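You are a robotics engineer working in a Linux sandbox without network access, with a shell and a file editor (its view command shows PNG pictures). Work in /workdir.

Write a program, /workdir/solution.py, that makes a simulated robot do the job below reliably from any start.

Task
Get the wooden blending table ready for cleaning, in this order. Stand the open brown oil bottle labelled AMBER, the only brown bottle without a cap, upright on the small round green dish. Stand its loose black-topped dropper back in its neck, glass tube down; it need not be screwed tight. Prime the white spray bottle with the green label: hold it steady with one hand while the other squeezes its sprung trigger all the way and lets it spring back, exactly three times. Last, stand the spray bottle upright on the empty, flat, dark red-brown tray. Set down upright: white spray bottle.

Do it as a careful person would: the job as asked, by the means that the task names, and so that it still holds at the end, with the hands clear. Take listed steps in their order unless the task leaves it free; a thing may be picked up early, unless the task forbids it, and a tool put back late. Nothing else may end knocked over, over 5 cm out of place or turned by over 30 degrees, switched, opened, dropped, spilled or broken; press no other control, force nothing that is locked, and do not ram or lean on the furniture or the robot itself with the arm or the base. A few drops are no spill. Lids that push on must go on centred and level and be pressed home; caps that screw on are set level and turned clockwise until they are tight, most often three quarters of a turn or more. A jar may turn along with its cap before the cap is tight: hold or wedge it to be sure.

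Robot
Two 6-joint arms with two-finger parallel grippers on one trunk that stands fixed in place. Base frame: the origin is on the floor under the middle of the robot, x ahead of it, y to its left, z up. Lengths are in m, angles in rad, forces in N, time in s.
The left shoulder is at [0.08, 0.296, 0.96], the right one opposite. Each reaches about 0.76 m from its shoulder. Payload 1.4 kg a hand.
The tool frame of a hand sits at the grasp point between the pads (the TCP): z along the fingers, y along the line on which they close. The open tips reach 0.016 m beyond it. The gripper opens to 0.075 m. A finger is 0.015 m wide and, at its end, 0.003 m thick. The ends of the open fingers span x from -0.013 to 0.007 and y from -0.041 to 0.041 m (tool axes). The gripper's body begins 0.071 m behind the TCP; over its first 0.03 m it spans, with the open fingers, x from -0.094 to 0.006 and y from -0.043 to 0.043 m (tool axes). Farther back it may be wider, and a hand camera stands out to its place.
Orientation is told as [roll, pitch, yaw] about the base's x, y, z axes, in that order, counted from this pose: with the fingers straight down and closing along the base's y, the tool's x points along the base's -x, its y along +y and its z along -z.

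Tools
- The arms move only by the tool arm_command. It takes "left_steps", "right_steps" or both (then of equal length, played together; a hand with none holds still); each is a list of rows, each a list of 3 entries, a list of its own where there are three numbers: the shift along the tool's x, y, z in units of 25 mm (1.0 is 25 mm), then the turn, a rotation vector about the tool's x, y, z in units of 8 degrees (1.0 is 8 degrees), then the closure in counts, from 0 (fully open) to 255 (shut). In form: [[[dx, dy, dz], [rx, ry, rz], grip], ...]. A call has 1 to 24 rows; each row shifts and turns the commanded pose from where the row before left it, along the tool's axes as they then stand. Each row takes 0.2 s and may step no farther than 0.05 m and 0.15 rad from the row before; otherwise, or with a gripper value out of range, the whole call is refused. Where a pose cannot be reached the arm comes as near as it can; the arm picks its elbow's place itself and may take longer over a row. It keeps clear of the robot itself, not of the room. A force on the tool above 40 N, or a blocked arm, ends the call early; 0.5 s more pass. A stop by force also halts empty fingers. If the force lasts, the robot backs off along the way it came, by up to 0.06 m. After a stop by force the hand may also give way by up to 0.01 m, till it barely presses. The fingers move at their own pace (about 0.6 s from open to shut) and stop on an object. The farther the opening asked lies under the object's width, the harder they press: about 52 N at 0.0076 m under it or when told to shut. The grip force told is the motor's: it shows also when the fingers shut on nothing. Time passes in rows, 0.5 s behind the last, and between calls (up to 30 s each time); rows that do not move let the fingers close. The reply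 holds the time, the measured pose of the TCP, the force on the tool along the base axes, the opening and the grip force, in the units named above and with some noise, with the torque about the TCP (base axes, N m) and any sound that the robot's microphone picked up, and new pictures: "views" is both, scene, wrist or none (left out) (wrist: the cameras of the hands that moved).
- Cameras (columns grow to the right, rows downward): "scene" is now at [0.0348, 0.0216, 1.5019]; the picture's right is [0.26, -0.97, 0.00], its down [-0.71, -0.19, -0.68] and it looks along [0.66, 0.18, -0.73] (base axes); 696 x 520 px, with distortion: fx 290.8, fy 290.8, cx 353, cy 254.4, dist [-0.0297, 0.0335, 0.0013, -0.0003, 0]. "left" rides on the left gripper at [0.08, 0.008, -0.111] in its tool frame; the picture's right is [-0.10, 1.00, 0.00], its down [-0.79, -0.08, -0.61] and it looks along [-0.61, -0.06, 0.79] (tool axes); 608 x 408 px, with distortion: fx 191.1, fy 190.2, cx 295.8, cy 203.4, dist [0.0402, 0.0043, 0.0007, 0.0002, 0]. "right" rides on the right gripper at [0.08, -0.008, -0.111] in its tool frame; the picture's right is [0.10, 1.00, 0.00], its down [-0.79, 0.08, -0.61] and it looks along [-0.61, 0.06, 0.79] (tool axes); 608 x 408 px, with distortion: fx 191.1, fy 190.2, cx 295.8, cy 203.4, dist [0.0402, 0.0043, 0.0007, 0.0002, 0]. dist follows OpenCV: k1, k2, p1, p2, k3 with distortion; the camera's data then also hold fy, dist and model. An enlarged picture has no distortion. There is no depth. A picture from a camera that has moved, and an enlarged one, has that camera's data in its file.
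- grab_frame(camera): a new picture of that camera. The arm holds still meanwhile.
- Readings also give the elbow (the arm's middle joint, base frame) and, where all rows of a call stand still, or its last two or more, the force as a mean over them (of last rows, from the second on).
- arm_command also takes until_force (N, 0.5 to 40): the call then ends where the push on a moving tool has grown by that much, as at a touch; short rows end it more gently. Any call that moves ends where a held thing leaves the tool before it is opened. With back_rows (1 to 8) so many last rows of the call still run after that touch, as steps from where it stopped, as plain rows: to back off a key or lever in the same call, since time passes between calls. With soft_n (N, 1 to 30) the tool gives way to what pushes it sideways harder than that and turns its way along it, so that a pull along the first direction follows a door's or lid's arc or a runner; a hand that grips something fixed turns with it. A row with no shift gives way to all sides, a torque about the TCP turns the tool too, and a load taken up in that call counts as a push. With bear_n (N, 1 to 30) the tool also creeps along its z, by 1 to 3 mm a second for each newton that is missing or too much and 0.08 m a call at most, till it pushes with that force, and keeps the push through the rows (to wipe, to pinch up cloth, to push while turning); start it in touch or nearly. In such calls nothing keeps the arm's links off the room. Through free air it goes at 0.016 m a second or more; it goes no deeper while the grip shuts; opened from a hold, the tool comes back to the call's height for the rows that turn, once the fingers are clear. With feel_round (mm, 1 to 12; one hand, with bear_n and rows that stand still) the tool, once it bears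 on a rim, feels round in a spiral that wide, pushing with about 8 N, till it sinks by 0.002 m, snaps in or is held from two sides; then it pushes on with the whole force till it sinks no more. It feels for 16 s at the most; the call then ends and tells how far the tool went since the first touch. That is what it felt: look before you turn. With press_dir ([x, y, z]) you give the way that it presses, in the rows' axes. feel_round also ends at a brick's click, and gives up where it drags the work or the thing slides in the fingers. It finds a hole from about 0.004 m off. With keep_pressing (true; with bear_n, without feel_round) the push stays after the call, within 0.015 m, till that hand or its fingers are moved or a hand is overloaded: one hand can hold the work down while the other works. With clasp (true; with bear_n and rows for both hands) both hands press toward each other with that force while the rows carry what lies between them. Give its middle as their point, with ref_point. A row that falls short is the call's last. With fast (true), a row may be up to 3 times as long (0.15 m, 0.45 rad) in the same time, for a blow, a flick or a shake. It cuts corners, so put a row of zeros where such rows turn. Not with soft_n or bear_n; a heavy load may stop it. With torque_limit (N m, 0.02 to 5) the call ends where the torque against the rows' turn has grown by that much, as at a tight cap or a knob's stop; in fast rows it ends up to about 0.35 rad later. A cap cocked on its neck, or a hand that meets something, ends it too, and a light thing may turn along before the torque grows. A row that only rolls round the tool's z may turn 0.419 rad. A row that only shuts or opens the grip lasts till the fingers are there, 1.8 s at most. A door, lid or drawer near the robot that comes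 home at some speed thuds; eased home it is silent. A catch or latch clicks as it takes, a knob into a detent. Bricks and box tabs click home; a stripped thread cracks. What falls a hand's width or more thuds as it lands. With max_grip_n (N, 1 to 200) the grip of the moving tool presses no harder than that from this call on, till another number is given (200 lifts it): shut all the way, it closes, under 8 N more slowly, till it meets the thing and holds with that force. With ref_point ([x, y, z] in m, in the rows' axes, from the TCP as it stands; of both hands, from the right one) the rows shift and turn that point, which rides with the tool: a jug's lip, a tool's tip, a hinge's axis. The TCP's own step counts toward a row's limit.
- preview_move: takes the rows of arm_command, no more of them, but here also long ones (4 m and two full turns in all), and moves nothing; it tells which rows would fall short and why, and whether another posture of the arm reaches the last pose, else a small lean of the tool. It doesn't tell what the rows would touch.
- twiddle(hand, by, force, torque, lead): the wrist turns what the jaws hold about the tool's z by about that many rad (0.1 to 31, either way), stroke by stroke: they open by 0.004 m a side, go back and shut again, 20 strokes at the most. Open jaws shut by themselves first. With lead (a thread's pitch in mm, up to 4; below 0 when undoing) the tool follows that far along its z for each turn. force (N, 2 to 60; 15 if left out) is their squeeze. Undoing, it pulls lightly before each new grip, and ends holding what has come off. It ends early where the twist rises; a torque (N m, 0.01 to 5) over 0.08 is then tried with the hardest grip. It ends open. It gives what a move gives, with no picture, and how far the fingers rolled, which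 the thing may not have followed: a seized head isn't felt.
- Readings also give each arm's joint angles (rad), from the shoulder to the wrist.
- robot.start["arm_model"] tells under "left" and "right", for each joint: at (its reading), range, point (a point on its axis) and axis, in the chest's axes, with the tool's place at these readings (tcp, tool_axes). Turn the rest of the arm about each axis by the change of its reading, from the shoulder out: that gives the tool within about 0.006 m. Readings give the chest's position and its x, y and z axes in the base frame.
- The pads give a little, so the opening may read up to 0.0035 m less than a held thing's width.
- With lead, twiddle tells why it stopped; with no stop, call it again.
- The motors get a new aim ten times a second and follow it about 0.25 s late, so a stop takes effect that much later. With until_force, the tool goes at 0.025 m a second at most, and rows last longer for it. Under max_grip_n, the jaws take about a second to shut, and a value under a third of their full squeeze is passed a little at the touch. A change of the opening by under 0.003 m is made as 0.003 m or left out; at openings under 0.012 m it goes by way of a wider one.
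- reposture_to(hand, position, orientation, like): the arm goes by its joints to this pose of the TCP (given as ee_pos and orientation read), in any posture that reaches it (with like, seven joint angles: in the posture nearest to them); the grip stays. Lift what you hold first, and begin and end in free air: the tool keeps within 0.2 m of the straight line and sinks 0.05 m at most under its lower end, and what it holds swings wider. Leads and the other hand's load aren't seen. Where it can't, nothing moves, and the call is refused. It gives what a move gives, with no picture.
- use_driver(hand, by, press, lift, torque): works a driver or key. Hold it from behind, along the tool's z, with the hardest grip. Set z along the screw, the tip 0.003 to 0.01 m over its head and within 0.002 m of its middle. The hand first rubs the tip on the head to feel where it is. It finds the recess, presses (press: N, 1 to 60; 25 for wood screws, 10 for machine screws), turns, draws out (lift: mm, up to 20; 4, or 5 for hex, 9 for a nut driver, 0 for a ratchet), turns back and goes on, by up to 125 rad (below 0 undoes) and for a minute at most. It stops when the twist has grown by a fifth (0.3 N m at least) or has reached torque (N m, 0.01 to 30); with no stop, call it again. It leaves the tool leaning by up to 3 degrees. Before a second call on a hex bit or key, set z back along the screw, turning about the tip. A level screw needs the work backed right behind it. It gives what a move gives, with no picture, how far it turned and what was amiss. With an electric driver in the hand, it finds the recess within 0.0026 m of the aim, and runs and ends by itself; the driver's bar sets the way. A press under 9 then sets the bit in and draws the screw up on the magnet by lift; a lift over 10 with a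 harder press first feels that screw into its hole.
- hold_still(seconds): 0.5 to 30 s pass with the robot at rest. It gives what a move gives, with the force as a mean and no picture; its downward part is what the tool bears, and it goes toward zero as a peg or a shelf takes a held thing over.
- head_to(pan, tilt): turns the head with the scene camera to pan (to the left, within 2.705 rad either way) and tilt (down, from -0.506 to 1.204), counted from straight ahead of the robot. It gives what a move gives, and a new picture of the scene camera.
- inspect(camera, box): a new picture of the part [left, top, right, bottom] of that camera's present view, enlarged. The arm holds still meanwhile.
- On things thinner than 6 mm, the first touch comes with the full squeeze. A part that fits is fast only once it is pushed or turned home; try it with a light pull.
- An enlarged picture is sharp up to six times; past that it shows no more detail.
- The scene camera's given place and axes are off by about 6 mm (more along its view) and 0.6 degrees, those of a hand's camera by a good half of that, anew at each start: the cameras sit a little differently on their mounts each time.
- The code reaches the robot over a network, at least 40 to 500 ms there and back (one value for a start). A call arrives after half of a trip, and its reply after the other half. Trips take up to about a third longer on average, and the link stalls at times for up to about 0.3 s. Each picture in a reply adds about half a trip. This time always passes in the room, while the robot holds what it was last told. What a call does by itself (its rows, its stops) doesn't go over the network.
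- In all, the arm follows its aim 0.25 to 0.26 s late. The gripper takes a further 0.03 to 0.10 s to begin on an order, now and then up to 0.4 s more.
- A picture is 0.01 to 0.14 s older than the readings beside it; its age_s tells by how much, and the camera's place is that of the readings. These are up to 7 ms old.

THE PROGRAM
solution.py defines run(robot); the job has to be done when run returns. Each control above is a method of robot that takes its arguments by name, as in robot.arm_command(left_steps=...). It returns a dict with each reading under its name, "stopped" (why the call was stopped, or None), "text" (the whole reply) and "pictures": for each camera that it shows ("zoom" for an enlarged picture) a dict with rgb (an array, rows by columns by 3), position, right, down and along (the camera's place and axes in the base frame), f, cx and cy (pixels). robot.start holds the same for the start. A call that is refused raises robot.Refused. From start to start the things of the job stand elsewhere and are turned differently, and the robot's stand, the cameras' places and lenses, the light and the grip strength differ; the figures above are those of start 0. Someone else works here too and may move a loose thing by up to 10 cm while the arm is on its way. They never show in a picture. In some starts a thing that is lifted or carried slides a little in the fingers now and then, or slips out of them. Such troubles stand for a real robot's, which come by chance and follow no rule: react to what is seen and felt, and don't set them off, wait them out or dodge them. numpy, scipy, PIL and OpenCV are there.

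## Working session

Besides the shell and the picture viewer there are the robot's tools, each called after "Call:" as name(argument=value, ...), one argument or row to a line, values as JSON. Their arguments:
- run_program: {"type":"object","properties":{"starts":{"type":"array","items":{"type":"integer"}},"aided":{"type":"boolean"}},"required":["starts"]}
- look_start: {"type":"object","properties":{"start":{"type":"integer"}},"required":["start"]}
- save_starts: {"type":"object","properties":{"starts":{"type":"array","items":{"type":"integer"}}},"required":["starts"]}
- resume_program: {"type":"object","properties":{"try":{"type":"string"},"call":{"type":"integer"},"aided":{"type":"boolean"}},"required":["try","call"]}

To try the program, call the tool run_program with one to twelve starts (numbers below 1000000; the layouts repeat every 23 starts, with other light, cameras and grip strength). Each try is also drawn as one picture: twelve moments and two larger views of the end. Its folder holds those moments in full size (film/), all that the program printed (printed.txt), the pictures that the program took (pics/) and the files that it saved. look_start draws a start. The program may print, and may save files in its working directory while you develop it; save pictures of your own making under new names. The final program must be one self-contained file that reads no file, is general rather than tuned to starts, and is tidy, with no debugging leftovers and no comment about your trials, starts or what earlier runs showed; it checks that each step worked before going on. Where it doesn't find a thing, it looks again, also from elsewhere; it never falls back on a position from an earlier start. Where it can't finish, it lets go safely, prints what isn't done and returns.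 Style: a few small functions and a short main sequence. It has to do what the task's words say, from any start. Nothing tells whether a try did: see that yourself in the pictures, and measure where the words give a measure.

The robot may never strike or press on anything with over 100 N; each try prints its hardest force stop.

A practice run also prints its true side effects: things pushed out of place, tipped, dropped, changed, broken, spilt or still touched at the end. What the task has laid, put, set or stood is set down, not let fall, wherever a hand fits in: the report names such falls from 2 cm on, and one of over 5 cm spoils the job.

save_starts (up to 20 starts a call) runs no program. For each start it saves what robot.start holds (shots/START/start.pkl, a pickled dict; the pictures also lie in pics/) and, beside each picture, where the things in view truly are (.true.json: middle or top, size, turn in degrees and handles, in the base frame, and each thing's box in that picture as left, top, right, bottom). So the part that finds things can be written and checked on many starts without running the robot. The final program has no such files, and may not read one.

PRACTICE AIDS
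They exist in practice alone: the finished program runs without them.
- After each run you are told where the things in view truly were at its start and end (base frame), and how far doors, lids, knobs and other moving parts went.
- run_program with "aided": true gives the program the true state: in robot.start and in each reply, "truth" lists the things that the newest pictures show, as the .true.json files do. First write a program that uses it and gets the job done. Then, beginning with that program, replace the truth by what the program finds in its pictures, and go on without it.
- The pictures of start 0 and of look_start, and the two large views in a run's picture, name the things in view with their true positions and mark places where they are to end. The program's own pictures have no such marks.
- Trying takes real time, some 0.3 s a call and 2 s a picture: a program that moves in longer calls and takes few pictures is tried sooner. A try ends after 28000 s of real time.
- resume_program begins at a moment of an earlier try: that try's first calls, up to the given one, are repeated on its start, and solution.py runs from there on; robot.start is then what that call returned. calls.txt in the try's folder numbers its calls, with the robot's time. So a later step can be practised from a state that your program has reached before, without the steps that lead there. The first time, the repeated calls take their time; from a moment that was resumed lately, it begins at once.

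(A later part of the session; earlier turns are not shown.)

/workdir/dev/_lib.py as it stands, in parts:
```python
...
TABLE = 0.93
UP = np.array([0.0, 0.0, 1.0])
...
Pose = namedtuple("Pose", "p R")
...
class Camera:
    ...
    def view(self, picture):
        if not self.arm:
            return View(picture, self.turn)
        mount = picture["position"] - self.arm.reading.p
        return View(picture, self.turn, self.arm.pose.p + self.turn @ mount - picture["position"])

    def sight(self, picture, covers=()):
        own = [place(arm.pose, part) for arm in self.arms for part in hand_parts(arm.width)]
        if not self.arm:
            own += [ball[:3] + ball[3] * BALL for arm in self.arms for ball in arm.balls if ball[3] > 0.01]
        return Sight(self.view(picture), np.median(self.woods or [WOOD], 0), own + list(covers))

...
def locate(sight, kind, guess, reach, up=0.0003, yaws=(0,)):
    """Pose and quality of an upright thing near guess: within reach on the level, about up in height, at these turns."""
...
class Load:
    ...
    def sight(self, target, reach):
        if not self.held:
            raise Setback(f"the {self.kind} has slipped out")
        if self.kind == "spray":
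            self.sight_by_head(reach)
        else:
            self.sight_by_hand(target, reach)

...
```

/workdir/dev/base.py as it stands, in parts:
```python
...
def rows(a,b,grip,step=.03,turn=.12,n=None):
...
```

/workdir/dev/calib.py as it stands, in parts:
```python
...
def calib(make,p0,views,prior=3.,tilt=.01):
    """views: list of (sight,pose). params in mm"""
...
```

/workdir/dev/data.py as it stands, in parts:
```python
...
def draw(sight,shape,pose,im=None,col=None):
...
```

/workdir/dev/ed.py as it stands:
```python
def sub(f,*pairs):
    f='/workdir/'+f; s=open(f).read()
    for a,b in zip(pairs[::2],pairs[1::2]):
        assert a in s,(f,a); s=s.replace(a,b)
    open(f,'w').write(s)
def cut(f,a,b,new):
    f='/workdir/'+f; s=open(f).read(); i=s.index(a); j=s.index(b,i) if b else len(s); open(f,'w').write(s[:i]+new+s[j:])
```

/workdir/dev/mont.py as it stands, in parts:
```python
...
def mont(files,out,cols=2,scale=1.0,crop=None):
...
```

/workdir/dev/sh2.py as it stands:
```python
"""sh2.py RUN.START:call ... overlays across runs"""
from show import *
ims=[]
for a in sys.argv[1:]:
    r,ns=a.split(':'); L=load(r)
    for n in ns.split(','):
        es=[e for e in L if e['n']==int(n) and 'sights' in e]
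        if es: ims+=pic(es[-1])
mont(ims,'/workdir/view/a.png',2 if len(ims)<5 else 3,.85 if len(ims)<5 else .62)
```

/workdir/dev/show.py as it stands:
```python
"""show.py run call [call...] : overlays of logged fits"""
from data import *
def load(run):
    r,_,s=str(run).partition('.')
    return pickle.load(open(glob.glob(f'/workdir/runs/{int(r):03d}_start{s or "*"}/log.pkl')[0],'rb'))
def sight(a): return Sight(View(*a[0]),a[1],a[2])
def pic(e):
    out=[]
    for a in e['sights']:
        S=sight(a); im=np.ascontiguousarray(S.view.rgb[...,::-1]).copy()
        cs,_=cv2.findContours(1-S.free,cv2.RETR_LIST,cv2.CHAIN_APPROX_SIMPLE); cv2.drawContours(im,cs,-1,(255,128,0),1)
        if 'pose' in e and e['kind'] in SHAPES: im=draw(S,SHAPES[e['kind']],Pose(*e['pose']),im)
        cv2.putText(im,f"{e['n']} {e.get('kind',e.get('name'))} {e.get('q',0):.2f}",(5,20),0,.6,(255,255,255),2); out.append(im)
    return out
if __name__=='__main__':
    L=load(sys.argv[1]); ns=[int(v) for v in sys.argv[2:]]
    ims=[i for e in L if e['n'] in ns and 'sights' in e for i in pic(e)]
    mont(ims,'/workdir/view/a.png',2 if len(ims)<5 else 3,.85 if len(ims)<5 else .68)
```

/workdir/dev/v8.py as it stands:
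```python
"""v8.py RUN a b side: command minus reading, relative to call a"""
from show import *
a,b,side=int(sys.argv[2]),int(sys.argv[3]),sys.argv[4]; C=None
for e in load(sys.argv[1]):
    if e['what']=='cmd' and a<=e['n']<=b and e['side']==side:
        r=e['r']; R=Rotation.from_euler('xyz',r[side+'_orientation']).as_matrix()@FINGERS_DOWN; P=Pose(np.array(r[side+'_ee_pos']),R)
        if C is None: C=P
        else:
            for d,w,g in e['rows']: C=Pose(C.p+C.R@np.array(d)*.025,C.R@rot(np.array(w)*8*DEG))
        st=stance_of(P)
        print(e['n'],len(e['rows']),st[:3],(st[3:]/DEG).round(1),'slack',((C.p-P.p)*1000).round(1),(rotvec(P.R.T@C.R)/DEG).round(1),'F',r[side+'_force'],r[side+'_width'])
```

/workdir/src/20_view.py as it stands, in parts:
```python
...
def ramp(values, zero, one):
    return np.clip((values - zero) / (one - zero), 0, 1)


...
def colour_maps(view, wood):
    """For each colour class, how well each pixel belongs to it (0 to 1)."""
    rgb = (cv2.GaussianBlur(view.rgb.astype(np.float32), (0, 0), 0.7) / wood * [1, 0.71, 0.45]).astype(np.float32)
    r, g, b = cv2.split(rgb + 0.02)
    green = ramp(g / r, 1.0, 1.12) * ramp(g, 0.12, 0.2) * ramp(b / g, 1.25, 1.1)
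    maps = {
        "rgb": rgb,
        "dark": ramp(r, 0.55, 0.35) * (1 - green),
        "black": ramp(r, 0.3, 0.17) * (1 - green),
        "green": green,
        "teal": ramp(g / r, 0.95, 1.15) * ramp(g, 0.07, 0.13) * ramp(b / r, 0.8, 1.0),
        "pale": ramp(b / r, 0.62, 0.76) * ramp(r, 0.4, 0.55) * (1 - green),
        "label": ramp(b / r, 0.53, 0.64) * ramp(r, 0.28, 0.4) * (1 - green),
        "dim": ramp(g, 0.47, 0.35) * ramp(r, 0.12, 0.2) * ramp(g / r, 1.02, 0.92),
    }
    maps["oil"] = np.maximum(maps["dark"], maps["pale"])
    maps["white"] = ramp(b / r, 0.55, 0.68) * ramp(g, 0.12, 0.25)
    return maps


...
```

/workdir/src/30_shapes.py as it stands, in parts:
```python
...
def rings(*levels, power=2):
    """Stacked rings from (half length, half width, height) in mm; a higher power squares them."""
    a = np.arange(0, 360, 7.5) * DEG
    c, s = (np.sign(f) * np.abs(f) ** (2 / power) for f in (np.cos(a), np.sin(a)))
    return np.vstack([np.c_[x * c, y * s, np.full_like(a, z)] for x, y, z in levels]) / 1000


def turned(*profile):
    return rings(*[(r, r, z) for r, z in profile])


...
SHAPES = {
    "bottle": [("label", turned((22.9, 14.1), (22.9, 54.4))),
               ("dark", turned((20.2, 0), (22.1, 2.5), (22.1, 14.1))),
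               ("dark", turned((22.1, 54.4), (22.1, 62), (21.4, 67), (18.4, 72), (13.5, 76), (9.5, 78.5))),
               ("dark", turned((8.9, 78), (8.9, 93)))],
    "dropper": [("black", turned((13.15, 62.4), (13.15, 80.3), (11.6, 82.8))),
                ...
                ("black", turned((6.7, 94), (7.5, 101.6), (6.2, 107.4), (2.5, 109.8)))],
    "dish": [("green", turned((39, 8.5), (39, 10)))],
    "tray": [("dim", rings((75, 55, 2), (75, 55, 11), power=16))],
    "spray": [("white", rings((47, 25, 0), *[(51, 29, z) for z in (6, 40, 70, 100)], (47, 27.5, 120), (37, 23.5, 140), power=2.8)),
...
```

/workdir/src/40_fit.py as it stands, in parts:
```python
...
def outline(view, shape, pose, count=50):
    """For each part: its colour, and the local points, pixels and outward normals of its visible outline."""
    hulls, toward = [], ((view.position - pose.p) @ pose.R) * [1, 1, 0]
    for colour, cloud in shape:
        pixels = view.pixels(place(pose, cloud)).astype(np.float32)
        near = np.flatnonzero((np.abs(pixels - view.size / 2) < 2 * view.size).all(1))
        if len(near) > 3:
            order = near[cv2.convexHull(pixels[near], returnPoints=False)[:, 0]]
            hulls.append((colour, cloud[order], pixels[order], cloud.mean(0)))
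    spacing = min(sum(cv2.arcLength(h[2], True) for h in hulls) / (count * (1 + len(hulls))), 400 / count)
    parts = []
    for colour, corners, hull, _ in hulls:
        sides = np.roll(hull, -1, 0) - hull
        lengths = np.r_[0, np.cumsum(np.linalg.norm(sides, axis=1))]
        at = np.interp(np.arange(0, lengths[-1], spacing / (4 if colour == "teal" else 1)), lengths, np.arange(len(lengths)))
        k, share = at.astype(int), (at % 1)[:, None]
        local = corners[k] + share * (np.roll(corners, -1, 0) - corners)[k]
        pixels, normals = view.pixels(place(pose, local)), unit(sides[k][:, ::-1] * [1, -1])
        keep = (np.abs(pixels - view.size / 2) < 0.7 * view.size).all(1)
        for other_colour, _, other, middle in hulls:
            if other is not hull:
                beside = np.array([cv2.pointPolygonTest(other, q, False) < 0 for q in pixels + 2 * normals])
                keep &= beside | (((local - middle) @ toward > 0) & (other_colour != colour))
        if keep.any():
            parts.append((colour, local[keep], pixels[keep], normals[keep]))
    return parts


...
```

```bash
cd /workdir && python - <<'E'
import sys; sys.path.insert(0,'dev')
from ed import *
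sub('src/20_view.py','''        "dim": ramp(g, 0.47, 0.35) * ramp(r, 0.12, 0.2) * ramp(g / r, 1.02, 0.92),
    }
''','''        "tray": ramp(g, 0.42, 0.3),
        "dim": ramp(g, 0.47, 0.35) * ramp(r, 0.12, 0.2) * ramp(g / r, 1.02, 0.92),
    }
''')
sub('src/30_shapes.py','''[("dim", rings((75, 55, 2), (75, 55, 11), power=16))]''','''[("tray", rings((72, 52, 1), (74, 54, 6), (73, 53, 11), power=16))]''')
E
cat > dev/c4.py <<'E'
from calib import *
V=[]
for run,ns in (('20.0',(12,)),('20.1',(8,)),('20.2',(8,)),('20.3',(12,)),('19',(8,))):
    for e in load(run):
        if e['n'] in ns and e.get('kind')=='tray':
            S=sight(e['sights'][0]); V.append((S,locate(S,'tray',Pose(*e['pose']),.02)[0]))
pickle.dump([(S.view.rgb,) for S,_ in V],open('/tmp/x.pkl','wb'))
for power in (10,14,20,30):
    def tray(p):
        a,b,i0,i2=p; return [("tray", rings((a-i0,b-i0,1),(a,b,7),(a-i2,b-i2,11.5),power=power))]
    p,poses=calib(tray,[74,54,2,1],V,tilt=.0005); SHAPES['tray']=tray(p)
    print(power,p,[round(locate(v[0],'tray',v[1],.02)[1],2) for v in V],[round((P.p[2]-TABLE)*1000,1) for P in poses])
    if power==14: mont([draw(v[0],tray(p),P)[100:420,130:570] for P,v in zip(poses,V)],'/workdir/view/a.png',3,1.05)
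E
python dev/c4.py
```

```text
10 [73.71  55.241  1.616 -0.386] [np.float64(0.6), np.float64(0.56), np.float64(0.45), np.float64(0.61), np.float64(0.62)] [np.float64(8.1), np.float64(3.6), np.float64(19.7), np.float64(8.7), np.float64(3.0)]
14 [72.294 53.912  0.233 -0.319] [np.float64(0.49), np.float64(0.49), np.float64(0.47), np.float64(0.5), np.float64(0.57)] [np.float64(16.1), np.float64(10.4), np.float64(23.1), np.float64(13.3), np.float64(8.4)]
20 [71.93  53.828  0.345  0.485] [np.float64(0.39), np.float64(0.45), np.float64(0.47), np.float64(0.47), np.float64(0.51)] [np.float64(21.5), np.float64(13.8), np.float64(27.4), np.float64(17.8), np.float64(12.2)]
30 [71.91  53.917 -0.017  0.869] [np.float64(0.45), np.float64(0.44), np.float64(0.48), np.float64(0.49), np.float64(0.53)] [np.float64(21.3), np.float64(12.0), np.float64(26.9), np.float64(17.2), np.float64(8.2)]
```

View /workdir/view/a.png

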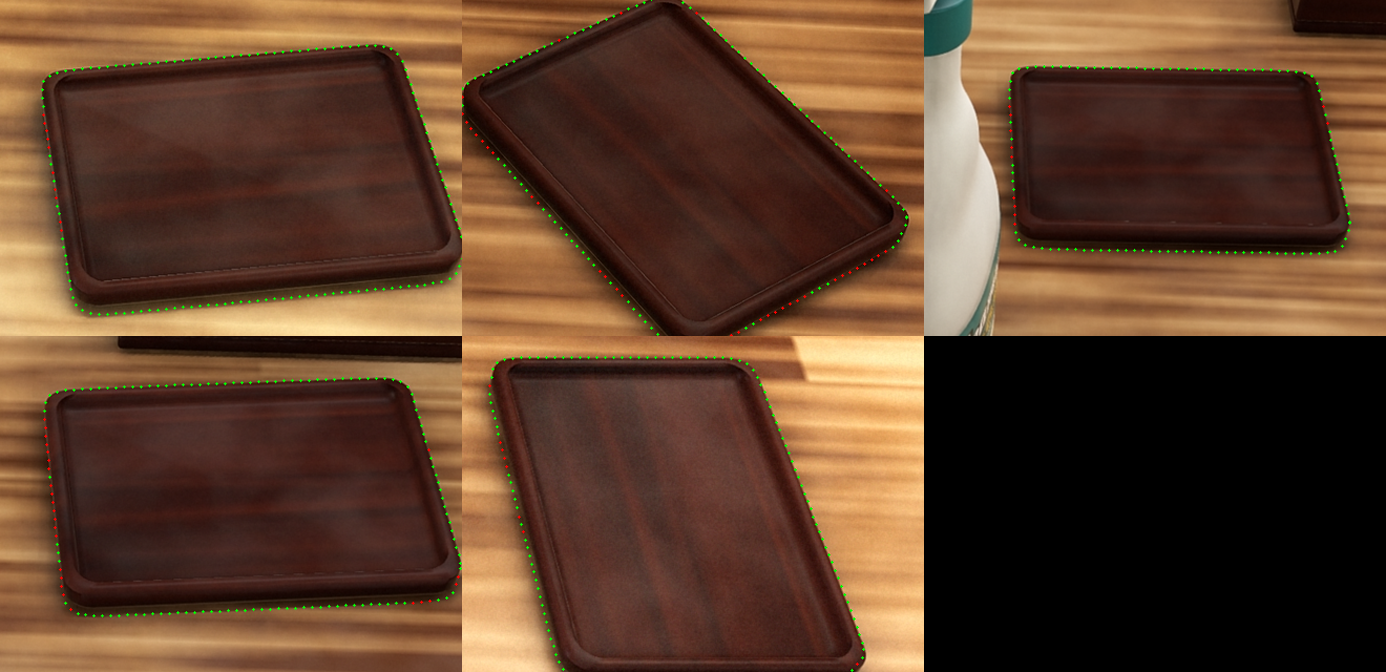

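```bash
cd /workdir && python - <<'E'
import sys; sys.path.insert(0,'dev')
from ed import *
sub('src/20_view.py','''"tray": ramp(g, 0.42, 0.3),''','''"tray": np.maximum(ramp(g, 0.2, 0.13), ramp(g, 0.45, 0.35) * ramp(b / g, 0.68, 0.8)) * ramp(g / r, 1.1, 1.0),''')
sub('dev/c4.py','round(locate(v[0],\'tray\',v[1],.02)[1],2)','float(round(locate(v[0],\'tray\',v[1],.02)[1],2))','[round((P.p[2]-TABLE)*1000,1)','[float(round((P.p[2]-TABLE)*1000,1))')
E
python dev/c4.py
```

```text
10 [74.582 55.109  2.204  2.245] [0.73, 0.74, 0.47, 0.71, 0.72] [6.8, 7.1, 18.6, 2.9, 9.8]
14 [74.389 54.541  2.403  0.06 ] [0.92, 0.82, 0.66, 0.71, 0.93] [1.7, 0.8, 9.4, -2.1, 3.3]
20 [74.564 54.379  1.399  0.06 ] [0.85, 0.7, 0.73, 0.65, 0.84] [-1.6, -4.6, 6.5, -5.1, -1.4]
30 [73.979 53.847  1.129 -0.357] [0.85, 0.69, 0.68, 0.66, 0.85] [0.5, -3.2, 10.1, -3.1, 0.2]
```

View /workdir/view/a.png

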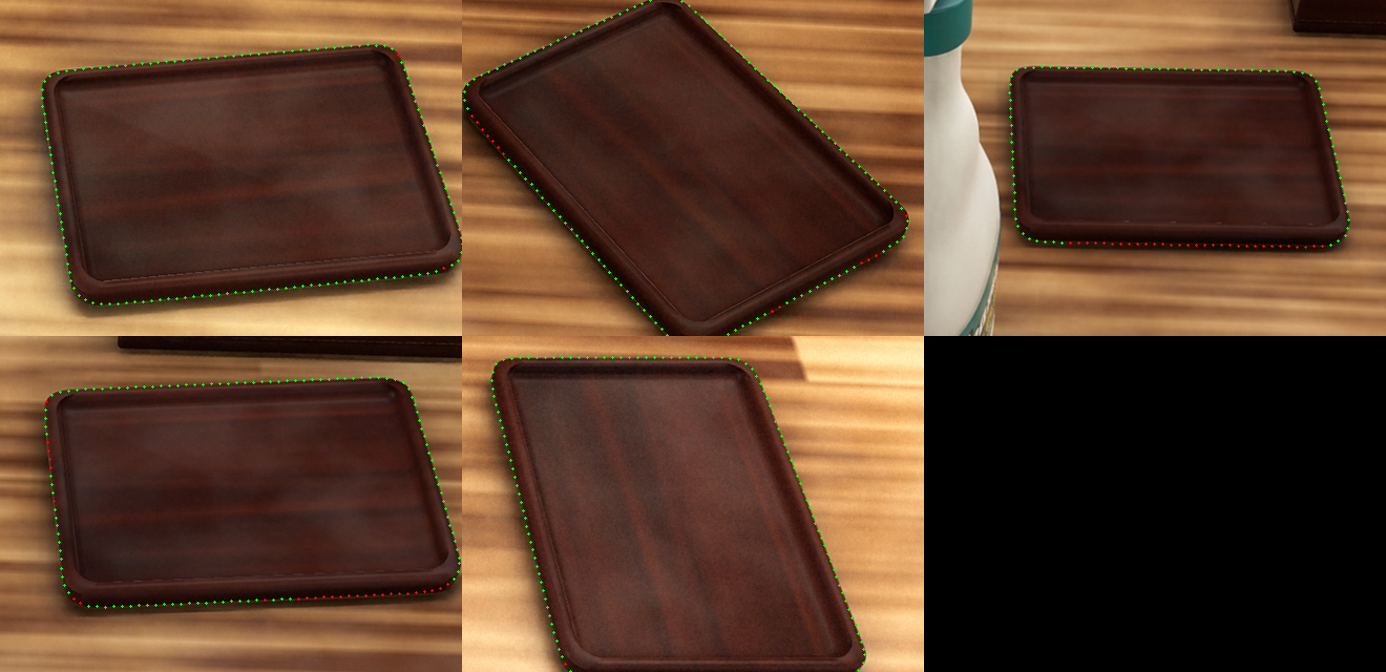

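```bash
cd /workdir && python dev/v8.py 20.3 218 238 left | cut -c1-120; sed -n '/^#84 /,/^#156 /p' runs/020_start3/printed.txt | cut -c1-130 | grep -v "locate \(spray\|tray\)"
```

```text
218 9 [ 0.499 -0.212  1.128] [-44.4  -0.8] slack [0. 0. 0.] [0. 0. 0.] F [-6.6, 7.3, -2.7] 0.057
219 1 [ 0.499 -0.212  1.128] [-44.2  -0.8] slack [ 0.8  1.1 -4.7] [-0.1  0.4  0.1] F [-2.7, 2.0, -1.2] 0.057
220 1 [ 0.5   -0.211  1.125] [-44.1  -0.5] slack [ 0.6  1.7 -6.4] [-0.   0.6  0.2] F [-1.0, 0.4, 1.4] 0.057
221 1 [ 0.501 -0.211  1.124] [-44.4  -0.3] slack [ 0.1  1.3 -5.2] [-0.3  0.3  1. ] F [-1.8, 1.7, 0.9] 0.0296
222 2 [ 0.501 -0.211  1.124] [-44.4   0.4] slack [-0.   1.7  6. ] [-0.3 -0.4  0.9] F [-6.0, 7.4, -4.4] 0.0296
223 2 [ 0.503 -0.212  1.125] [-44.4   1.1] slack [-1.7  2.8 16.4] [-0.3 -1.8  0.7] F [-4.7, 6.8, -4.0] 0.0296
224 2 [ 0.501 -0.213  1.126] [-44.4   1.1] slack [-2.4  4.5 25.7] [-0.3 -3.2  0.5] F [-0.5, 0.7, -3.7] 0.0296
225 1 [ 0.502 -0.212  1.127] [-44.3   1. ] slack [-3.9  5.4 34.7] [-0.2 -4.4  0.3] F [5.0, -7.5, -1.4] 0.0296
226 1 [ 0.502 -0.212  1.127] [-44.4   0.8] slack [-4.8  6.6 43.1] [-0.2 -5.5  0.1] F [7.0, -7.4, 1.0] 0.0296
227 1 [ 0.502 -0.212  1.127] [-44.4   0.9] slack [-6.2  7.3 51.6] [-0.2 -6.7 -0.1] F [0.7, -1.6, -5.2] 0.0296
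228 1 [ 0.501 -0.212  1.128] [-44.4   0.8] slack [-6.8  8.2 59.6] [-0.2 -7.7 -0.2] F [4.0, -4.1, -3.8] 0.0296
229 1 [ 0.502 -0.212  1.128] [-44.2   0.7] slack [-7.6  8.9 67.3] [-0.1 -8.6 -0.4] F [3.2, -3.7, -5.7] 0.0296
230 1 [ 0.502 -0.211  1.129] [-44.2   0.8] slack [-8.6  8.8 74.2] [ 0.1 -9.7 -0.7] F [8.4, -10.7, -2.7] 0.0296
231 1 [ 0.501 -0.212  1.128] [-44.2   0.9] slack [-8.5  9.6 81.4] [  0.3 -10.9  -1. ] F [1.4, -1.5, -7.5] 0.0296
232 1 [ 0.502 -0.211  1.129] [-44.2   0.9] slack [-9.4  9.8 88.1] [  0.5 -12.   -1.1] F [0.8, -1.6, -7.3] 0.0296
233 1 [ 0.501 -0.211  1.129] [-44.3   1.1] slack [-9.9  9.9 94.4] [  0.6 -13.4  -1.3] F [5.4, -6.1, -4.5] 0.0296
234 1 [ 0.501 -0.211  1.129] [-44.3   1.1] slack [-10.3  10.1 100.7] [  0.7 -14.7  -1.5] F [-0.4, 0.3, -8.3] 0.0296
235 1 [ 0.501 -0.211  1.13 ] [-44.3   1. ] slack [-10.2  10.5 106.1] [  0.8 -16.   -1.6] F [6.9, -8.7, -4.2] 0.0296
236 3 [ 0.501 -0.211  1.154] [-44.6   0.2] slack [-10.5  11.2 106.5] [  0.6 -16.4  -1.6] F [-7.8, 9.4, -12.7] 0.0296
237 7 [ 0.552 -0.146  1.14 ] [-49.    1.4] slack [-17.2  14.4 120.6] [  1.6 -17.9   3. ] F [1.3, -2.8, -7.0] 0.0296
238 8 [ 0.587 -0.071  1.158] [-54.2  -1.7] slack [-23.9  13.6 116.4] [  2.4 -16.4   7.4] F [11.4, -5.8, -3.8] 0.0296
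#84 t117   locate dish q0.39 -guess [ 1.5  2.4 -1.9] -true [-0.2 -2.  -2. ] lean 0.0/0
#84 t117 HAND left shift [-3.2 -1.1  0.9] turn [0.9 0.2 0.3]
#85 t117   fit bottle q0.82 -guess [ 0.5 -1.3 -0.1] -true [-2.7 -4.4  1.5] lean 0.3/0
#85 t117 REL est [-2.  -5.1 70.5] err [-1.  -0.1  1.5]
#92 t124   locate dish q0.41 -guess [-0.1  0.8  0.2] -true [-1.8 -3.5  0.2] lean 0.0/0
#93 t124   fit bottle q0.79 -guess [-0.  -0.1  0.4] -true [-1.6 -5.6  1.7] lean 0.1/0
#93 t124 REL est [ 0.1  0.7 62.8] err [ 0.1 -1.3  1.8]
#93 t124 lower from [ 0.1  0.7 17.3]
#96 t130 lowered to [3.1 0.3 0. ]
#102 t138   locate dropper q0.75 -guess [-0.3  2.   0. ] -true [-2.  -2.9  0. ] lean 0.0/0
#103 t138   locate bottle q0.70 -guess [5.  4.5 0. ] -true [-0.8 -1.8 -0.5] lean 0.0/0
#104 t138   locate dish q0.84 -guess [-0.   1.9 -0. ] -true [-1.8 -2.4 -0. ] lean 0.0/0
#105 t138 SURVEY unseen [] gone [] edge 0.335 clutter 19
#105 t138 PLAN dropper -> bottle left z0.076 p40 h-0->-10 [0.518 0.447] [0.52  0.355]
#108 t146   locate dropper q0.75 -guess [-0.  -0.2  0. ] -true [-2.1 -3.1  0. ] lean 0.0/0
#110 t146   locate dropper q0.72 -guess [ 2.7 -2.5  1.2] -true [ 0.7 -5.3  1.2] lean 0.0/0
#110 t146 HAND left shift [-4.4  2.1 -1.1] turn [ 0.6 -0.3 -0.4]
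#115 t153   locate dropper q0.68 -guess [-0.3 -0.7 -0.1] -true [-2.3 -3.6 -0.1] lean 0.0/0
#117 t159 shut left 0.027 18.3 shift [-4.1  2.8 -1. ] turn [ 0.9 -0.4  0. ]
#121 t165   locate bottle q0.68 -guess [-0.  0.  0.] -true [-0.8 -1.8 -0.5] lean 0.0/0
#123 t165   locate bottle q0.73 -guess [-2.8 -0.1  2. ] -true [-3.6 -2.   1.5] lean 0.0/0
#123 t165 HAND left shift [-1.3  2.9 -3. ] turn [ 0.4 -0.2 -0.2]
#124 t165   fit dropper q0.83 -guess [-2.1  0.2  0.2] -true [-2.1 -1.  -2.1] lean 1.4/1
#126 t165   tube px [ 0.  -1.9] sure 1.0
#126 t165   tube px [-2.1 -2.2] sure 1.0
#126 t165   fit dropper q0.83 -guess [-1.4 -0.2  0.2] -true [-1.6 -1.3 -2. ] lean 1.1/1
#126 t165 REL est [  1.2   3.5 110.5] err [-0.8  0.5 -1.5]
#129 t169   locate bottle q0.76 -guess [-1.6  0.4 -0.3] -true [-2.4 -1.4 -0.8] lean 0.0/0
#130 t169   fit dropper q0.78 -guess [-1.   1.3 -0.4] -true [-1.1 -1.4 -3.4] lean 1.1/1
#132 t169   tube px [-0.9 -0.9] sure 1.0
#132 t169   tube px [-2.1 -2.2] sure 1.0
#132 t169   fit dropper q0.77 -guess [-0.3  0.8 -0.4] -true [-0.6 -1.6 -3.4] lean 0.7/1
#132 t169 REL est [  0.2   1.2 108.1] err [ 0.2  0.2 -2.9]
#135 t173   locate bottle q0.67 -guess [1.1 0.1 0.1] -true [ 0.3 -1.8 -0.4] lean 0.0/0
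#136 t173   fit dropper q0.82 -guess [-0.9  0.2  0.2] -true [-1.6 -1.3 -2.8] lean 0.7/0
#138 t173   tube px [0. 0.] sure 1.0
#138 t173   tube px [-3.5 -3.7] sure 1.0
#138 t173   fit dropper q0.79 -guess [ 0.9 -0.2  0.2] -true [-0.5 -1.6 -2.7] lean 0.2/0
#138 t173 REL est [  0.3  -0.7 108.8] err [ 0.3  0.3 -2.2]
#146 t184   locate bottle q0.61 -guess [ 7.8 -5.4 -1.5] -true [ 0.1 -1.3 -2. ] lean 0.0/0
#147 t184   fit dropper q0.73 -guess [-1.8  1.  -0.3] -true [-8.6  4.7 -1.3] lean 1.1/0
#147 t184 COLLAR True true [ 0.  0. 29.] 0 0
#153 t194   locate dropper q0.66 -guess [ 8.6 -5.6  0. ] -true [ 0.9 -1.5 -1. ] lean 0.0/0
#154 t194   locate bottle q0.63 -guess [ 8.5 -5.5  0. ] -true [ 0.8 -1.4 -0.5] lean 0.0/0
#155 t194   locate dish q0.88 -guess [ 1.9  0.5 -0. ] -true [ 0.2 -1.9 -0. ] lean 0.0/0
```

```bash
cd /workdir && sed -n '/^#137 /,/^#207 /p' runs/020_start0/printed.txt | cut -c1-130 | grep -v "locate \(spray\|tray\)"; python dev/v8.py 20.0 160 172 left | cut -c1-120
```

```text
#137 t195   locate bottle q0.90 -guess [-1.5 -2.1  4.1] -true [-4.9 -8.3  3.7] lean 0.0/0
#137 t195 HAND left shift [-8.  -3.6 -4.1] turn [ 0.4 -0.4 -0. ]
#138 t195   fit dropper q0.99 -guess [-2.   0.2 -0.3] -true [-2.7 -6.1 -3.5] lean 0.3/1
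#140 t195   tube px [-0.9 -0.9] sure 1.0
#140 t195   tube px [-2.8  0. ] sure 1.0
#140 t195   fit dropper q0.99 -guess [-1.4 -0.3 -0.3] -true [-2.5 -6.3 -3.5] lean 0.7/1
#140 t195 REL est [  1.9   3.8 119.9] err [ 0.9 -0.2 -3.1]
#147 t205   locate bottle q0.83 -guess [-1.   0.9 -0.9] -true [-4.5 -5.3 -1.3] lean 0.0/0
#148 t205   fit dropper q0.99 -guess [-2.2  0.2 -0.2] -true [-3.8 -6.2 -3.2] lean 0.9/1
#150 t205   tube px [-6.3 -6.2] sure 1.0
#150 t205   tube px [-2.1 -2.2] sure 1.0
#150 t205   fit dropper q0.99 -guess [-3.6 -1.9 -0.2] -true [-4.4 -7.1 -3.3] lean 2.0/1
#150 t205 REL est [  0.   -0.9 110.1] err [-1.  -0.9 -2.9]
#154 t210   locate bottle q0.79 -guess [ 1.5 -0.7  0.6] -true [-1.9 -6.9  0.2] lean 0.0/0
#155 t210   fit dropper q0.99 -guess [-0.6  2.8 -0.2] -true [-5.  -5.9 -2.7] lean 1.2/3
#157 t210   tube px [1.8 0. ] sure 1.0
#157 t210   tube px [-6.2 -6.5] sure 1.0
#157 t210   fit dropper q0.98 -guess [3.2 2.2 0.2] -true [-2.7 -6.3 -2.4] lean 2.0/3
#157 t210 REL est [  1.8   1.9 108. ] err [ 0.8 -0.1 -2. ]
#161 t216   locate bottle q0.81 -guess [-0.5  0.9 -0.5] -true [-3.9 -5.3 -0.9] lean 0.0/0
#162 t216   fit dropper q0.99 -guess [-2.5  1.1  0.1] -true [-5.1 -5.5 -2.7] lean 1.1/2
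#164 t216   tube px [-9.  -7.1] sure 1.0
#164 t216   tube px [-6.3 -5.1] sure 1.0
#164 t216   fit dropper q0.97 -guess [-2.6 -2.   0.1] -true [-5.  -6.8 -2.7] lean 1.5/2
#164 t216 REL est [ -1.5  -1.7 109.7] err [-1.5 -0.7 -2.3]
#170 t227 SETBACK the tube missed the neck
the tube missed the neck
#177 t235   locate bottle q0.69 -guess [1.8 1.4 0. ] -true [-2.6 -4.8 -0.4] lean 0.0/0
#177 t235 SURVEY unseen [] gone ['dropper'] edge 0.38 clutter 20
#179 t237   locate bottle q0.69 -guess [-0. -0.  0.] -true [-2.7 -4.8 -0.3] lean 0.0/0
#181 t237   locate bottle q0.90 -guess [-2.1 -1.3  0. ] -true [-4.7 -6.1 -0.3] lean 0.0/0
#181 t237 HAND left shift [-6.  -3.4 -3.3] turn [ 0.6 -0.3 -0. ]
#182 t237   fit dropper q0.98 -guess [-1.   2.2  0.1] -true [-3.5 -4.4 -3.1] lean 1.8/1
#184 t237   tube px [-5.4 -5.3] sure 1.0
#184 t237   tube px [-6.4 -3.7] sure 1.0
#184 t237   fit dropper q0.97 -guess [-0.3 -0.   0.2] -true [-3.  -5.3 -3. ] lean 2.4/1
#184 t237 REL est [ -1.4   0.4 123.4] err [-0.4 -0.6 -2.6]
#188 t244   locate bottle q0.81 -guess [ 0.3 -1.3  0.6] -true [-2.4 -6.1  0.2] lean 0.0/0
#189 t244   fit dropper q1.00 -guess [-0.8  2.2 -0.6] -true [-2.9 -4.4 -3.2] lean 1.2/3
#191 t244   tube px [1.8 1.8] sure 1.0
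#191 t244   tube px [-5.5 -4.3] sure 1.0
#191 t244   fit dropper q0.98 -guess [ 2.6  2.  -0.3] -true [-0.9 -4.5 -3. ] lean 1.9/3
#191 t244 REL est [  1.8   2.2 108.4] err [ 1.8  0.2 -2.6]
#195 t249   locate bottle q0.83 -guess [ 0.1 -0.  -0.5] -true [-2.5 -4.8 -0.9] lean 0.0/0
#196 t249   fit dropper q0.99 -guess [-2.   0.6  0.1] -true [-3.4 -4.4 -2.8] lean 0.8/2
#198 t249   tube px [0.  3.5] sure 1.0
#198 t249   tube px [-4.2 -4.3] sure 1.0
#198 t249   fit dropper q0.98 -guess [0.9 0.5 0.3] -true [-1.6 -4.5 -2.6] lean 0.8/2
#198 t249 REL est [  0.1   0.2 109.8] err [ 1.1  0.2 -2.2]
#206 t261   locate bottle q0.69 -guess [ 2.2  0.2 -1.1] -true [-0.4 -4.6 -1.5] lean 0.0/0
#207 t261   fit dropper q0.00 -guess [0. 0. 0.] -true [-1.6 -3.8 -9.9] lean 0.0/18
165 1 [0.45  0.273 1.11 ] [-9.2 33.4] slack [0. 0. 0.] [0. 0. 0.] F [1.4, 1.8, 1.1] 0.0262
166 1 [0.449 0.274 1.109] [-9.1 33.1] slack [ 0.  -0.9  1.4] [ 0.2 -0.1  0.3] F [3.6, 0.1, 5.0] 0.0262
167 1 [0.449 0.274 1.109] [-9.3 33.1] slack [-0.  -1.1  2.5] [ 0.2 -0.3  0.5] F [-0.7, 0.3, -0.6] 0.0262
168 2 [0.449 0.273 1.106] [-9.6 33.2] slack [-0.4 -0.6 -0.2] [ 0.  -0.4  0.4] F [2.2, -0.4, 2.8] 0.0262
169 2 [0.45  0.274 1.101] [-9.4 32. ] slack [-1.6 -1.6 -4.5] [0.3 0.6 0.1] F [0.4, 0.1, 2.2] 0.0262
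170 5 [0.459 0.272 1.101] [-9.2 27.3] slack [-11.5  -0.7 -29.9] [ 1.   6.3 -0.7] F [0.8, 1.7, 3.8] 0.0262
171 2 [0.452 0.273 1.101] [-9.4 29.3] slack [ -4.8  -0.9 -17.7] [ 0.7  4.2 -0.6] F [-1.9, 0.9, -0.5] 0.0262
172 2 [0.454 0.273 1.098] [-9.4 30.3] slack [-0.6 -1.2 -3.2] [ 0.2  1.3 -0.4] F [-2.3, 0.5, -2.6] 0.0262
```

```bash
cd /workdir && python dev/v8.py 20.3 133 149 left | cut -c1-120; echo;  python dev/v8.py 20.2 147 160 left | cut -c1-120; grep -B3 "COLLAR" runs/020_start*/printed.txt | grep -v "^--" | cut -c14-150 | grep -v "REL\|tube"
```

```text
133 1 [0.523 0.354 1.11 ] [-9.9 40.5] slack [0. 0. 0.] [0. 0. 0.] F [2.1, 0.4, 0.5] 0.027
139 2 [0.523 0.354 1.103] [-9.9 40.4] slack [-0.5  1.3 -0.2] [-0.1  0.1 -0.1] F [4.7, 0.0, 3.5] 0.027
140 2 [0.522 0.354 1.097] [-9.8 40.3] slack [ 0.   1.9 -1. ] [-0.2  0.4 -0.1] F [6.0, 0.5, 3.8] 0.027
141 5 [0.522 0.354 1.075] [-9.7 40.5] slack [-0.1  2.9 -1.3] [-0.2  0.4  0. ] F [3.4, 1.2, 1.2] 0.027
142 5 [0.523 0.355 1.05 ] [-9.6 40.7] slack [-0.8  3.  -1.3] [-0.3  0.2  0.3] F [5.0, 1.5, 2.8] 0.027
143 2 [0.523 0.355 1.039] [-9.6 40.1] slack [-1.5  2.7 -1.3] [-0.2  0.6  0.3] F [3.2, -0.1, 2.0] 0.027
144 1 [0.523 0.355 1.039] [-9.7 40.2] slack [-1.7  3.4 -1.1] [-0.3  0.5  0.3] F [-0.2, 0.4, 1.0] 0.0361
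148 1 [0.523 0.355 1.039] [-9.6 40.2] slack [-1.7  3.  -1.1] [-0.2  0.5  0.3] F [-0.8, 0.4, 0.6] 0.0749
149 10 [0.476 0.366 1.117] [-9.6 40. ] slack [-1.5  0.9  2.7] [-0.2  0.7  0.3] F [0.2, -1.2, -2.2] 0.0749

150 2 [0.453 0.111 1.096] [-29.8  36.2] slack [0. 0. 0.] [0. 0. 0.] F [1.3, -2.5, 3.9] 0.0261
151 2 [0.452 0.111 1.086] [-29.5  36. ] slack [-0.6 -0.5  1.2] [0.2 0.2 0.3] F [4.3, -2.2, 3.0] 0.0261
152 4 [0.452 0.11  1.068] [-29.7  36.3] slack [-0.6 -0.5 -0.5] [0.3 0.  0.5] F [2.3, -1.7, 1.7] 0.0261
153 5 [0.452 0.11  1.042] [-29.7  36.3] slack [-0.9 -0.3 -0.6] [ 0.3 -0.1  0.7] F [1.6, -1.7, 0.8] 0.0261
154 2 [0.452 0.11  1.031] [-29.9  36. ] slack [-1.  -0.1 -0.2] [0.3 0.1 0.7] F [3.1, -1.5, 1.4] 0.0261
155 1 [0.452 0.11  1.031] [-29.9  36. ] slack [-1.1 -0.3 -0.2] [0.3 0.  0.7] F [2.9, -0.6, 1.2] 0.0361
159 1 [0.451 0.11  1.031] [-30.2  36. ] slack [-0.8  0.2 -0.2] [-0.1  0.   0.7] F [1.3, -1.7, 0.4] 0.075
160 10 [0.409 0.133 1.108] [-30.1  35.8] slack [-0.9  1.1  3.2] [-0.2  0.2  1. ] F [1.2, 0.3, -2.3] 0.075
t0/printed.txt-#206 t261   locate bottle q0.69 -guess [ 2.2  0.2 -1.1] -true [-0.4 -4.6 -1.5] lean 0.0/0
t0/printed.txt-#207 t261   fit dropper q0.00 -guess [0. 0. 0.] -true [-1.6 -3.8 -9.9] lean 0.0/18
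t0/printed.txt:#207 t261 COLLAR False true [-1. -1. 38.] 18 0
t0/printed.txt-#219 t276   locate bottle q0.68 -guess [ 0.5 -0.3  0.6] -true [-1.2 -5.1  0.2] lean 0.0/0
t0/printed.txt-#220 t276   fit dropper q0.84 -guess [-1.7  0.7 -0.1] -true [-3.3 -4.2 -1. ] lean 0.1/0
t0/printed.txt:#220 t276 COLLAR True true [ 0.  0. 29.] 0 0
t1/printed.txt-#112 t122   locate bottle q0.37 -guess [-1.  -0.5 -0.9] -true [ 1.2 -2.7 -1.3] lean 0.0/0
t1/printed.txt-#113 t122   fit dropper q0.27 -guess [-0.6 -1.7  1.7] -true [ 1.2 -2.  -8.3] lean 2.0/18
t1/printed.txt:#113 t122 COLLAR False true [ 1.  0. 38.] 18 0
t1/printed.txt-#123 t134   locate bottle q0.38 -guess [0.6 1.4 0.2] -true [ 1.7 -2.7 -0.3] lean 0.0/0
t1/printed.txt-#124 t134   fit dropper q0.61 -guess [-0.9  0.2 -0.6] -true [ 0.4 -4.  -1.6] lean 0.1/0
t1/printed.txt:#124 t134 COLLAR True true [ 0.  0. 29.] 0 0
t2/printed.txt-#157 t175   locate bottle q0.34 -guess [ 1.7 -1.  -0. ] -true [ 6.8  1.3 -0.4] lean 0.0/0
t2/printed.txt-#158 t175   fit dropper q0.90 -guess [-0.8  1.2 -0.6] -true [ 4.4  3.  -1.5] lean 0.5/0
t2/printed.txt:#158 t175 COLLAR True true [ 0.  0. 29.] 0 0
t3/printed.txt-#146 t184   locate bottle q0.61 -guess [ 7.8 -5.4 -1.5] -true [ 0.1 -1.3 -2. ] lean 0.0/0
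t3/printed.txt-#147 t184   fit dropper q0.73 -guess [-1.8  1.  -0.3] -true [-8.6  4.7 -1.3] lean 1.1/0
t3/printed.txt:#147 t184 COLLAR True true [ 0.  0. 29.] 0 0
```

```bash
cd /workdir && python - <<'E'
import sys; sys.path.insert(0,'dev')
from ed import *
sub('src/30_shapes.py','rings((72, 52, 1), (74, 54, 6), (73, 53, 11), power=16)','rings((72.3, 52.3, 1), (74.5, 54.5, 7), (74.3, 54.3, 11.5), power=15)')
E
cat > dev/qs.py <<'E'
"""qs.py RUN: quality of locates that ended near the truth, by kind and camera"""
from show import *
H=dict(bottle=.0465, dish=.005, dropper=.055, spray=.135, tray=.006)
for d in sorted(glob.glob(f'/workdir/runs/{int(sys.argv[1]):03d}_*')):
    s=d.split('start')[1]; Q={}
    for e in load(sys.argv[1]+'.'+s):
        if e['what']=='locate' and e['truth'].get(e['kind']):
            err=min(np.linalg.norm(e['pose'][0]+H[e['kind']]*UP-t['centre']) for t in e['truth'][e['kind']])
            if err<.03: Q.setdefault(e['kind']+('W' if e['k'].get('up') else 'S'),[]).append((e['q'],e['n']))
    print(s,' '.join(f"{k} {min(v)[0]:.2f}#{min(v)[1]}/{np.median([q for q,_ in v]):.2f}" for k,v in sorted(Q.items())))
E
python dev/qs.py 20; python dev/sh2.py 20.1:112,113,289 20.2:157,558,87 20.3:84 20.1:32,14
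```

```text
0 bottleS 0.64#625/0.65 bottleW 0.57#72/0.81 dishS 0.74#90/0.78 dishW 0.42#98/0.47 dropperS 0.66#624/0.68 dropperW 0.71#126/0.72 sprayS 0.48#480/0.73 sprayW 0.36#291/0.50 trayS 0.53#407/0.58
1 bottleS 0.53#228/0.56 bottleW 0.37#112/0.61 dishS 0.73#30/0.93 dishW 0.49#39/0.58 dropperS 0.77#227/0.80 dropperW 0.70#57/0.72 sprayS 0.56#264/0.76 sprayW 0.48#239/0.53 trayS 0.42#291/0.59
2 bottleS 0.41#558/0.45 bottleW 0.34#157/0.49 dishS 0.78#85/0.93 dishW 0.25#95/0.27 dropperS 0.73#413/0.74 dropperW 0.68#119/0.72 sprayS 0.54#331/0.66 sprayW 0.42#177/0.50 trayS 0.15#444/0.48
3 bottleS 0.63#445/0.64 bottleW 0.61#146/0.67 dishS 0.59#82/0.85 dishW 0.39#84/0.40 dropperS 0.64#444/0.66 dropperW 0.68#115/0.70 sprayS 0.58#260/0.74 sprayW 0.40#287/0.48 trayS 0.19#239/0.48
```

View /workdir/view/a.png

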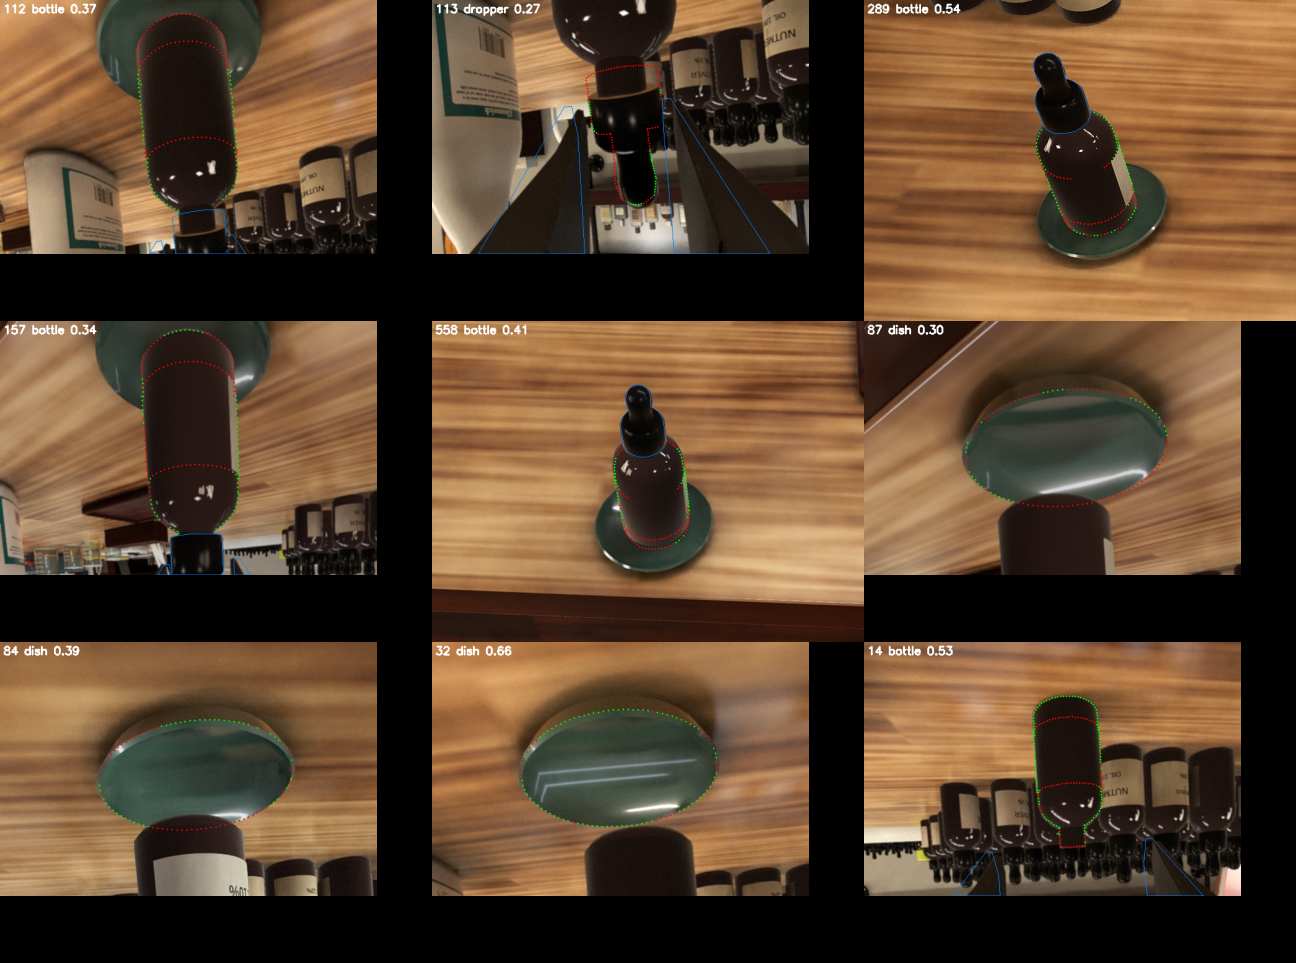

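```bash
cd /workdir && python - <<'E'
import sys; sys.path.insert(0,'dev')
from ed import *
sub('src/20_view.py','''        "label": ramp(b / r, 0.53, 0.64) * ramp(r, 0.28, 0.4) * (1 - green),
''','''        "glaze": ramp(g / r, 0.87, 0.98) * ramp(g, 0.08, 0.15),
''','''    maps["white"] = ramp(b / r, 0.55, 0.68) * ramp(g, 0.12, 0.25)
''','''    maps["label"] = np.maximum(maps["dark"], maps["white"] * (1 - green))
''','''        "tray": np''','''        "white": ramp(b / r, 0.55, 0.68) * ramp(g, 0.12, 0.25),
        "tray": np''')
sub('src/30_shapes.py','"dish": [("green"','"dish": [("glaze"','turned((22.9, 14.1), (22.9, 54.4))','turned((22.4, 14.1), (22.4, 54.4))')
sub('src/40_fit.py','(other_colour != colour))','([colour, other_colour].count("teal") == 1))')
E
cat > dev/req.py <<'E'
"""req.py kind RUN.START...: rerun logged locates that were near the truth; print q and error changes"""
from show import *
from multiprocessing import Pool
H=dict(bottle=.0465, dish=.005, dropper=.055, spray=.135, tray=.006)
def job(a):
    kind,r=a; rows={}
    for e in load(r):
        if e['what']=='locate' and e['kind']==kind and e['truth'].get(kind):
            t=min((np.array(t['centre'])-H[kind]*UP for t in e['truth'][kind]),key=lambda t:np.linalg.norm(t-e['guess'][0]))
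            if np.linalg.norm(t-e['guess'][0])>.05: continue
            P,q=locate(sight(e['sights'][0]),kind,Pose(*e['guess']),e['reach'],**e['k'])
            rows.setdefault('W' if e['k'].get('up') else 'S',[]).append((e['q'],q,np.linalg.norm(P.p-e['pose'][0])*1000,e['n'],np.linalg.norm(P.p-t)*1000,np.linalg.norm(e['pose'][0]-t)*1000))
    out=r
    for k,v in sorted(rows.items()):
        v=np.array(v); out+=f"  {k} n{len(v)} q min {v[:,0].min():.2f}->{v[:,1].min():.2f}#{v[v[:,1].argmin(),3]:.0f} med {np.median(v[:,0]):.2f}->{np.median(v[:,1]):.2f} moved max {v[:,2].max():.1f}#{v[v[:,2].argmax(),3]:.0f} med {np.median(v[:,2]):.1f}"
    return out
if __name__=='__main__':
    with Pool(4) as p:
        for k in sys.argv[1].split(','): print(k); print('\n'.join(p.map(job,[(k,r) for r in sys.argv[2:]])))
E
nproc; OMP_NUM_THREADS=1 python dev/req.py bottle,dish,tray 20.0 20.1 20.2 20.3 16
```

```text
2
bottle
20.0  S n12 q min 0.64->0.55#482 med 0.65->0.57 moved max 0.3#482 med 0.2  W n11 q min 0.57->0.46#72 med 0.81->0.84 moved max 1.1#219 med 0.3
20.1  S n7 q min 0.53->0.66#181 med 0.56->0.69 moved max 0.2#131 med 0.2  W n8 q min 0.37->0.52#112 med 0.61->0.77 moved max 1.0#98 med 0.2
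20.2  S n11 q min 0.41->0.52#136 med 0.45->0.56 moved max 4.8#284 med 0.5  W n5 q min 0.34->0.49#157 med 0.49->0.57 moved max 0.5#157 med 0.2
20.3  S n10 q min 0.63->0.66#279 med 0.64->0.67 moved max 0.3#154 med 0.2  W n6 q min 0.61->0.52#146 med 0.67->0.71 moved max 2.2#146 med 0.3
16  S n18 q min 0.61->0.52#370 med 0.62->0.54 moved max 0.2#66 med 0.1  W n6 q min 0.62->0.49#96 med 0.78->0.67 moved max 3.1#13 med 0.9
dish
20.0  S n11 q min 0.74->0.89#90 med 0.78->0.95 moved max 1.1#626 med 1.0  W n3 q min 0.42->0.85#98 med 0.47->0.86 moved max 4.5#92 med 0.8
20.1  S n7 q min 0.73->0.84#30 med 0.93->0.98 moved max 1.0#30 med 0.7  W n2 q min 0.49->0.63#39 med 0.58->0.78 moved max 0.9#32 med 0.7
20.2  S n11 q min 0.78->0.83#7 med 0.93->0.84 moved max 0.6#224 med 0.6  W n2 q min 0.25->0.63#95 med 0.27->0.68 moved max 0.8#95 med 0.7
20.3  S n10 q min 0.59->0.76#82 med 0.85->0.98 moved max 0.7#82 med 0.7  W n2 q min 0.39->0.62#92 med 0.40->0.66 moved max 0.9#84 med 0.7
16  S n18 q min 0.73->0.94#25 med 0.76->0.98 moved max 1.3#352 med 1.2  W n2 q min 0.49->0.64#34 med 0.53->0.72 moved max 0.6#27 med 0.5
tray
20.0  S n14 q min 0.50->0.02#598 med 0.58->0.87 moved max 77.5#393 med 2.9
20.1  S n6 q min 0.42->0.82#8 med 0.59->0.85 moved max 0.8#291 med 0.6
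20.2  S n45 q min 0.15->0.51#515 med 0.48->0.66 moved max 6.1#463 med 2.1
20.3  S n13 q min 0.19->0.52#317 med 0.50->0.70 moved max 8.3#244 med 1.7
16  S n17 q min 0.64->0.85#372 med 0.74->0.87 moved max 3.4#198 med 2.5
```

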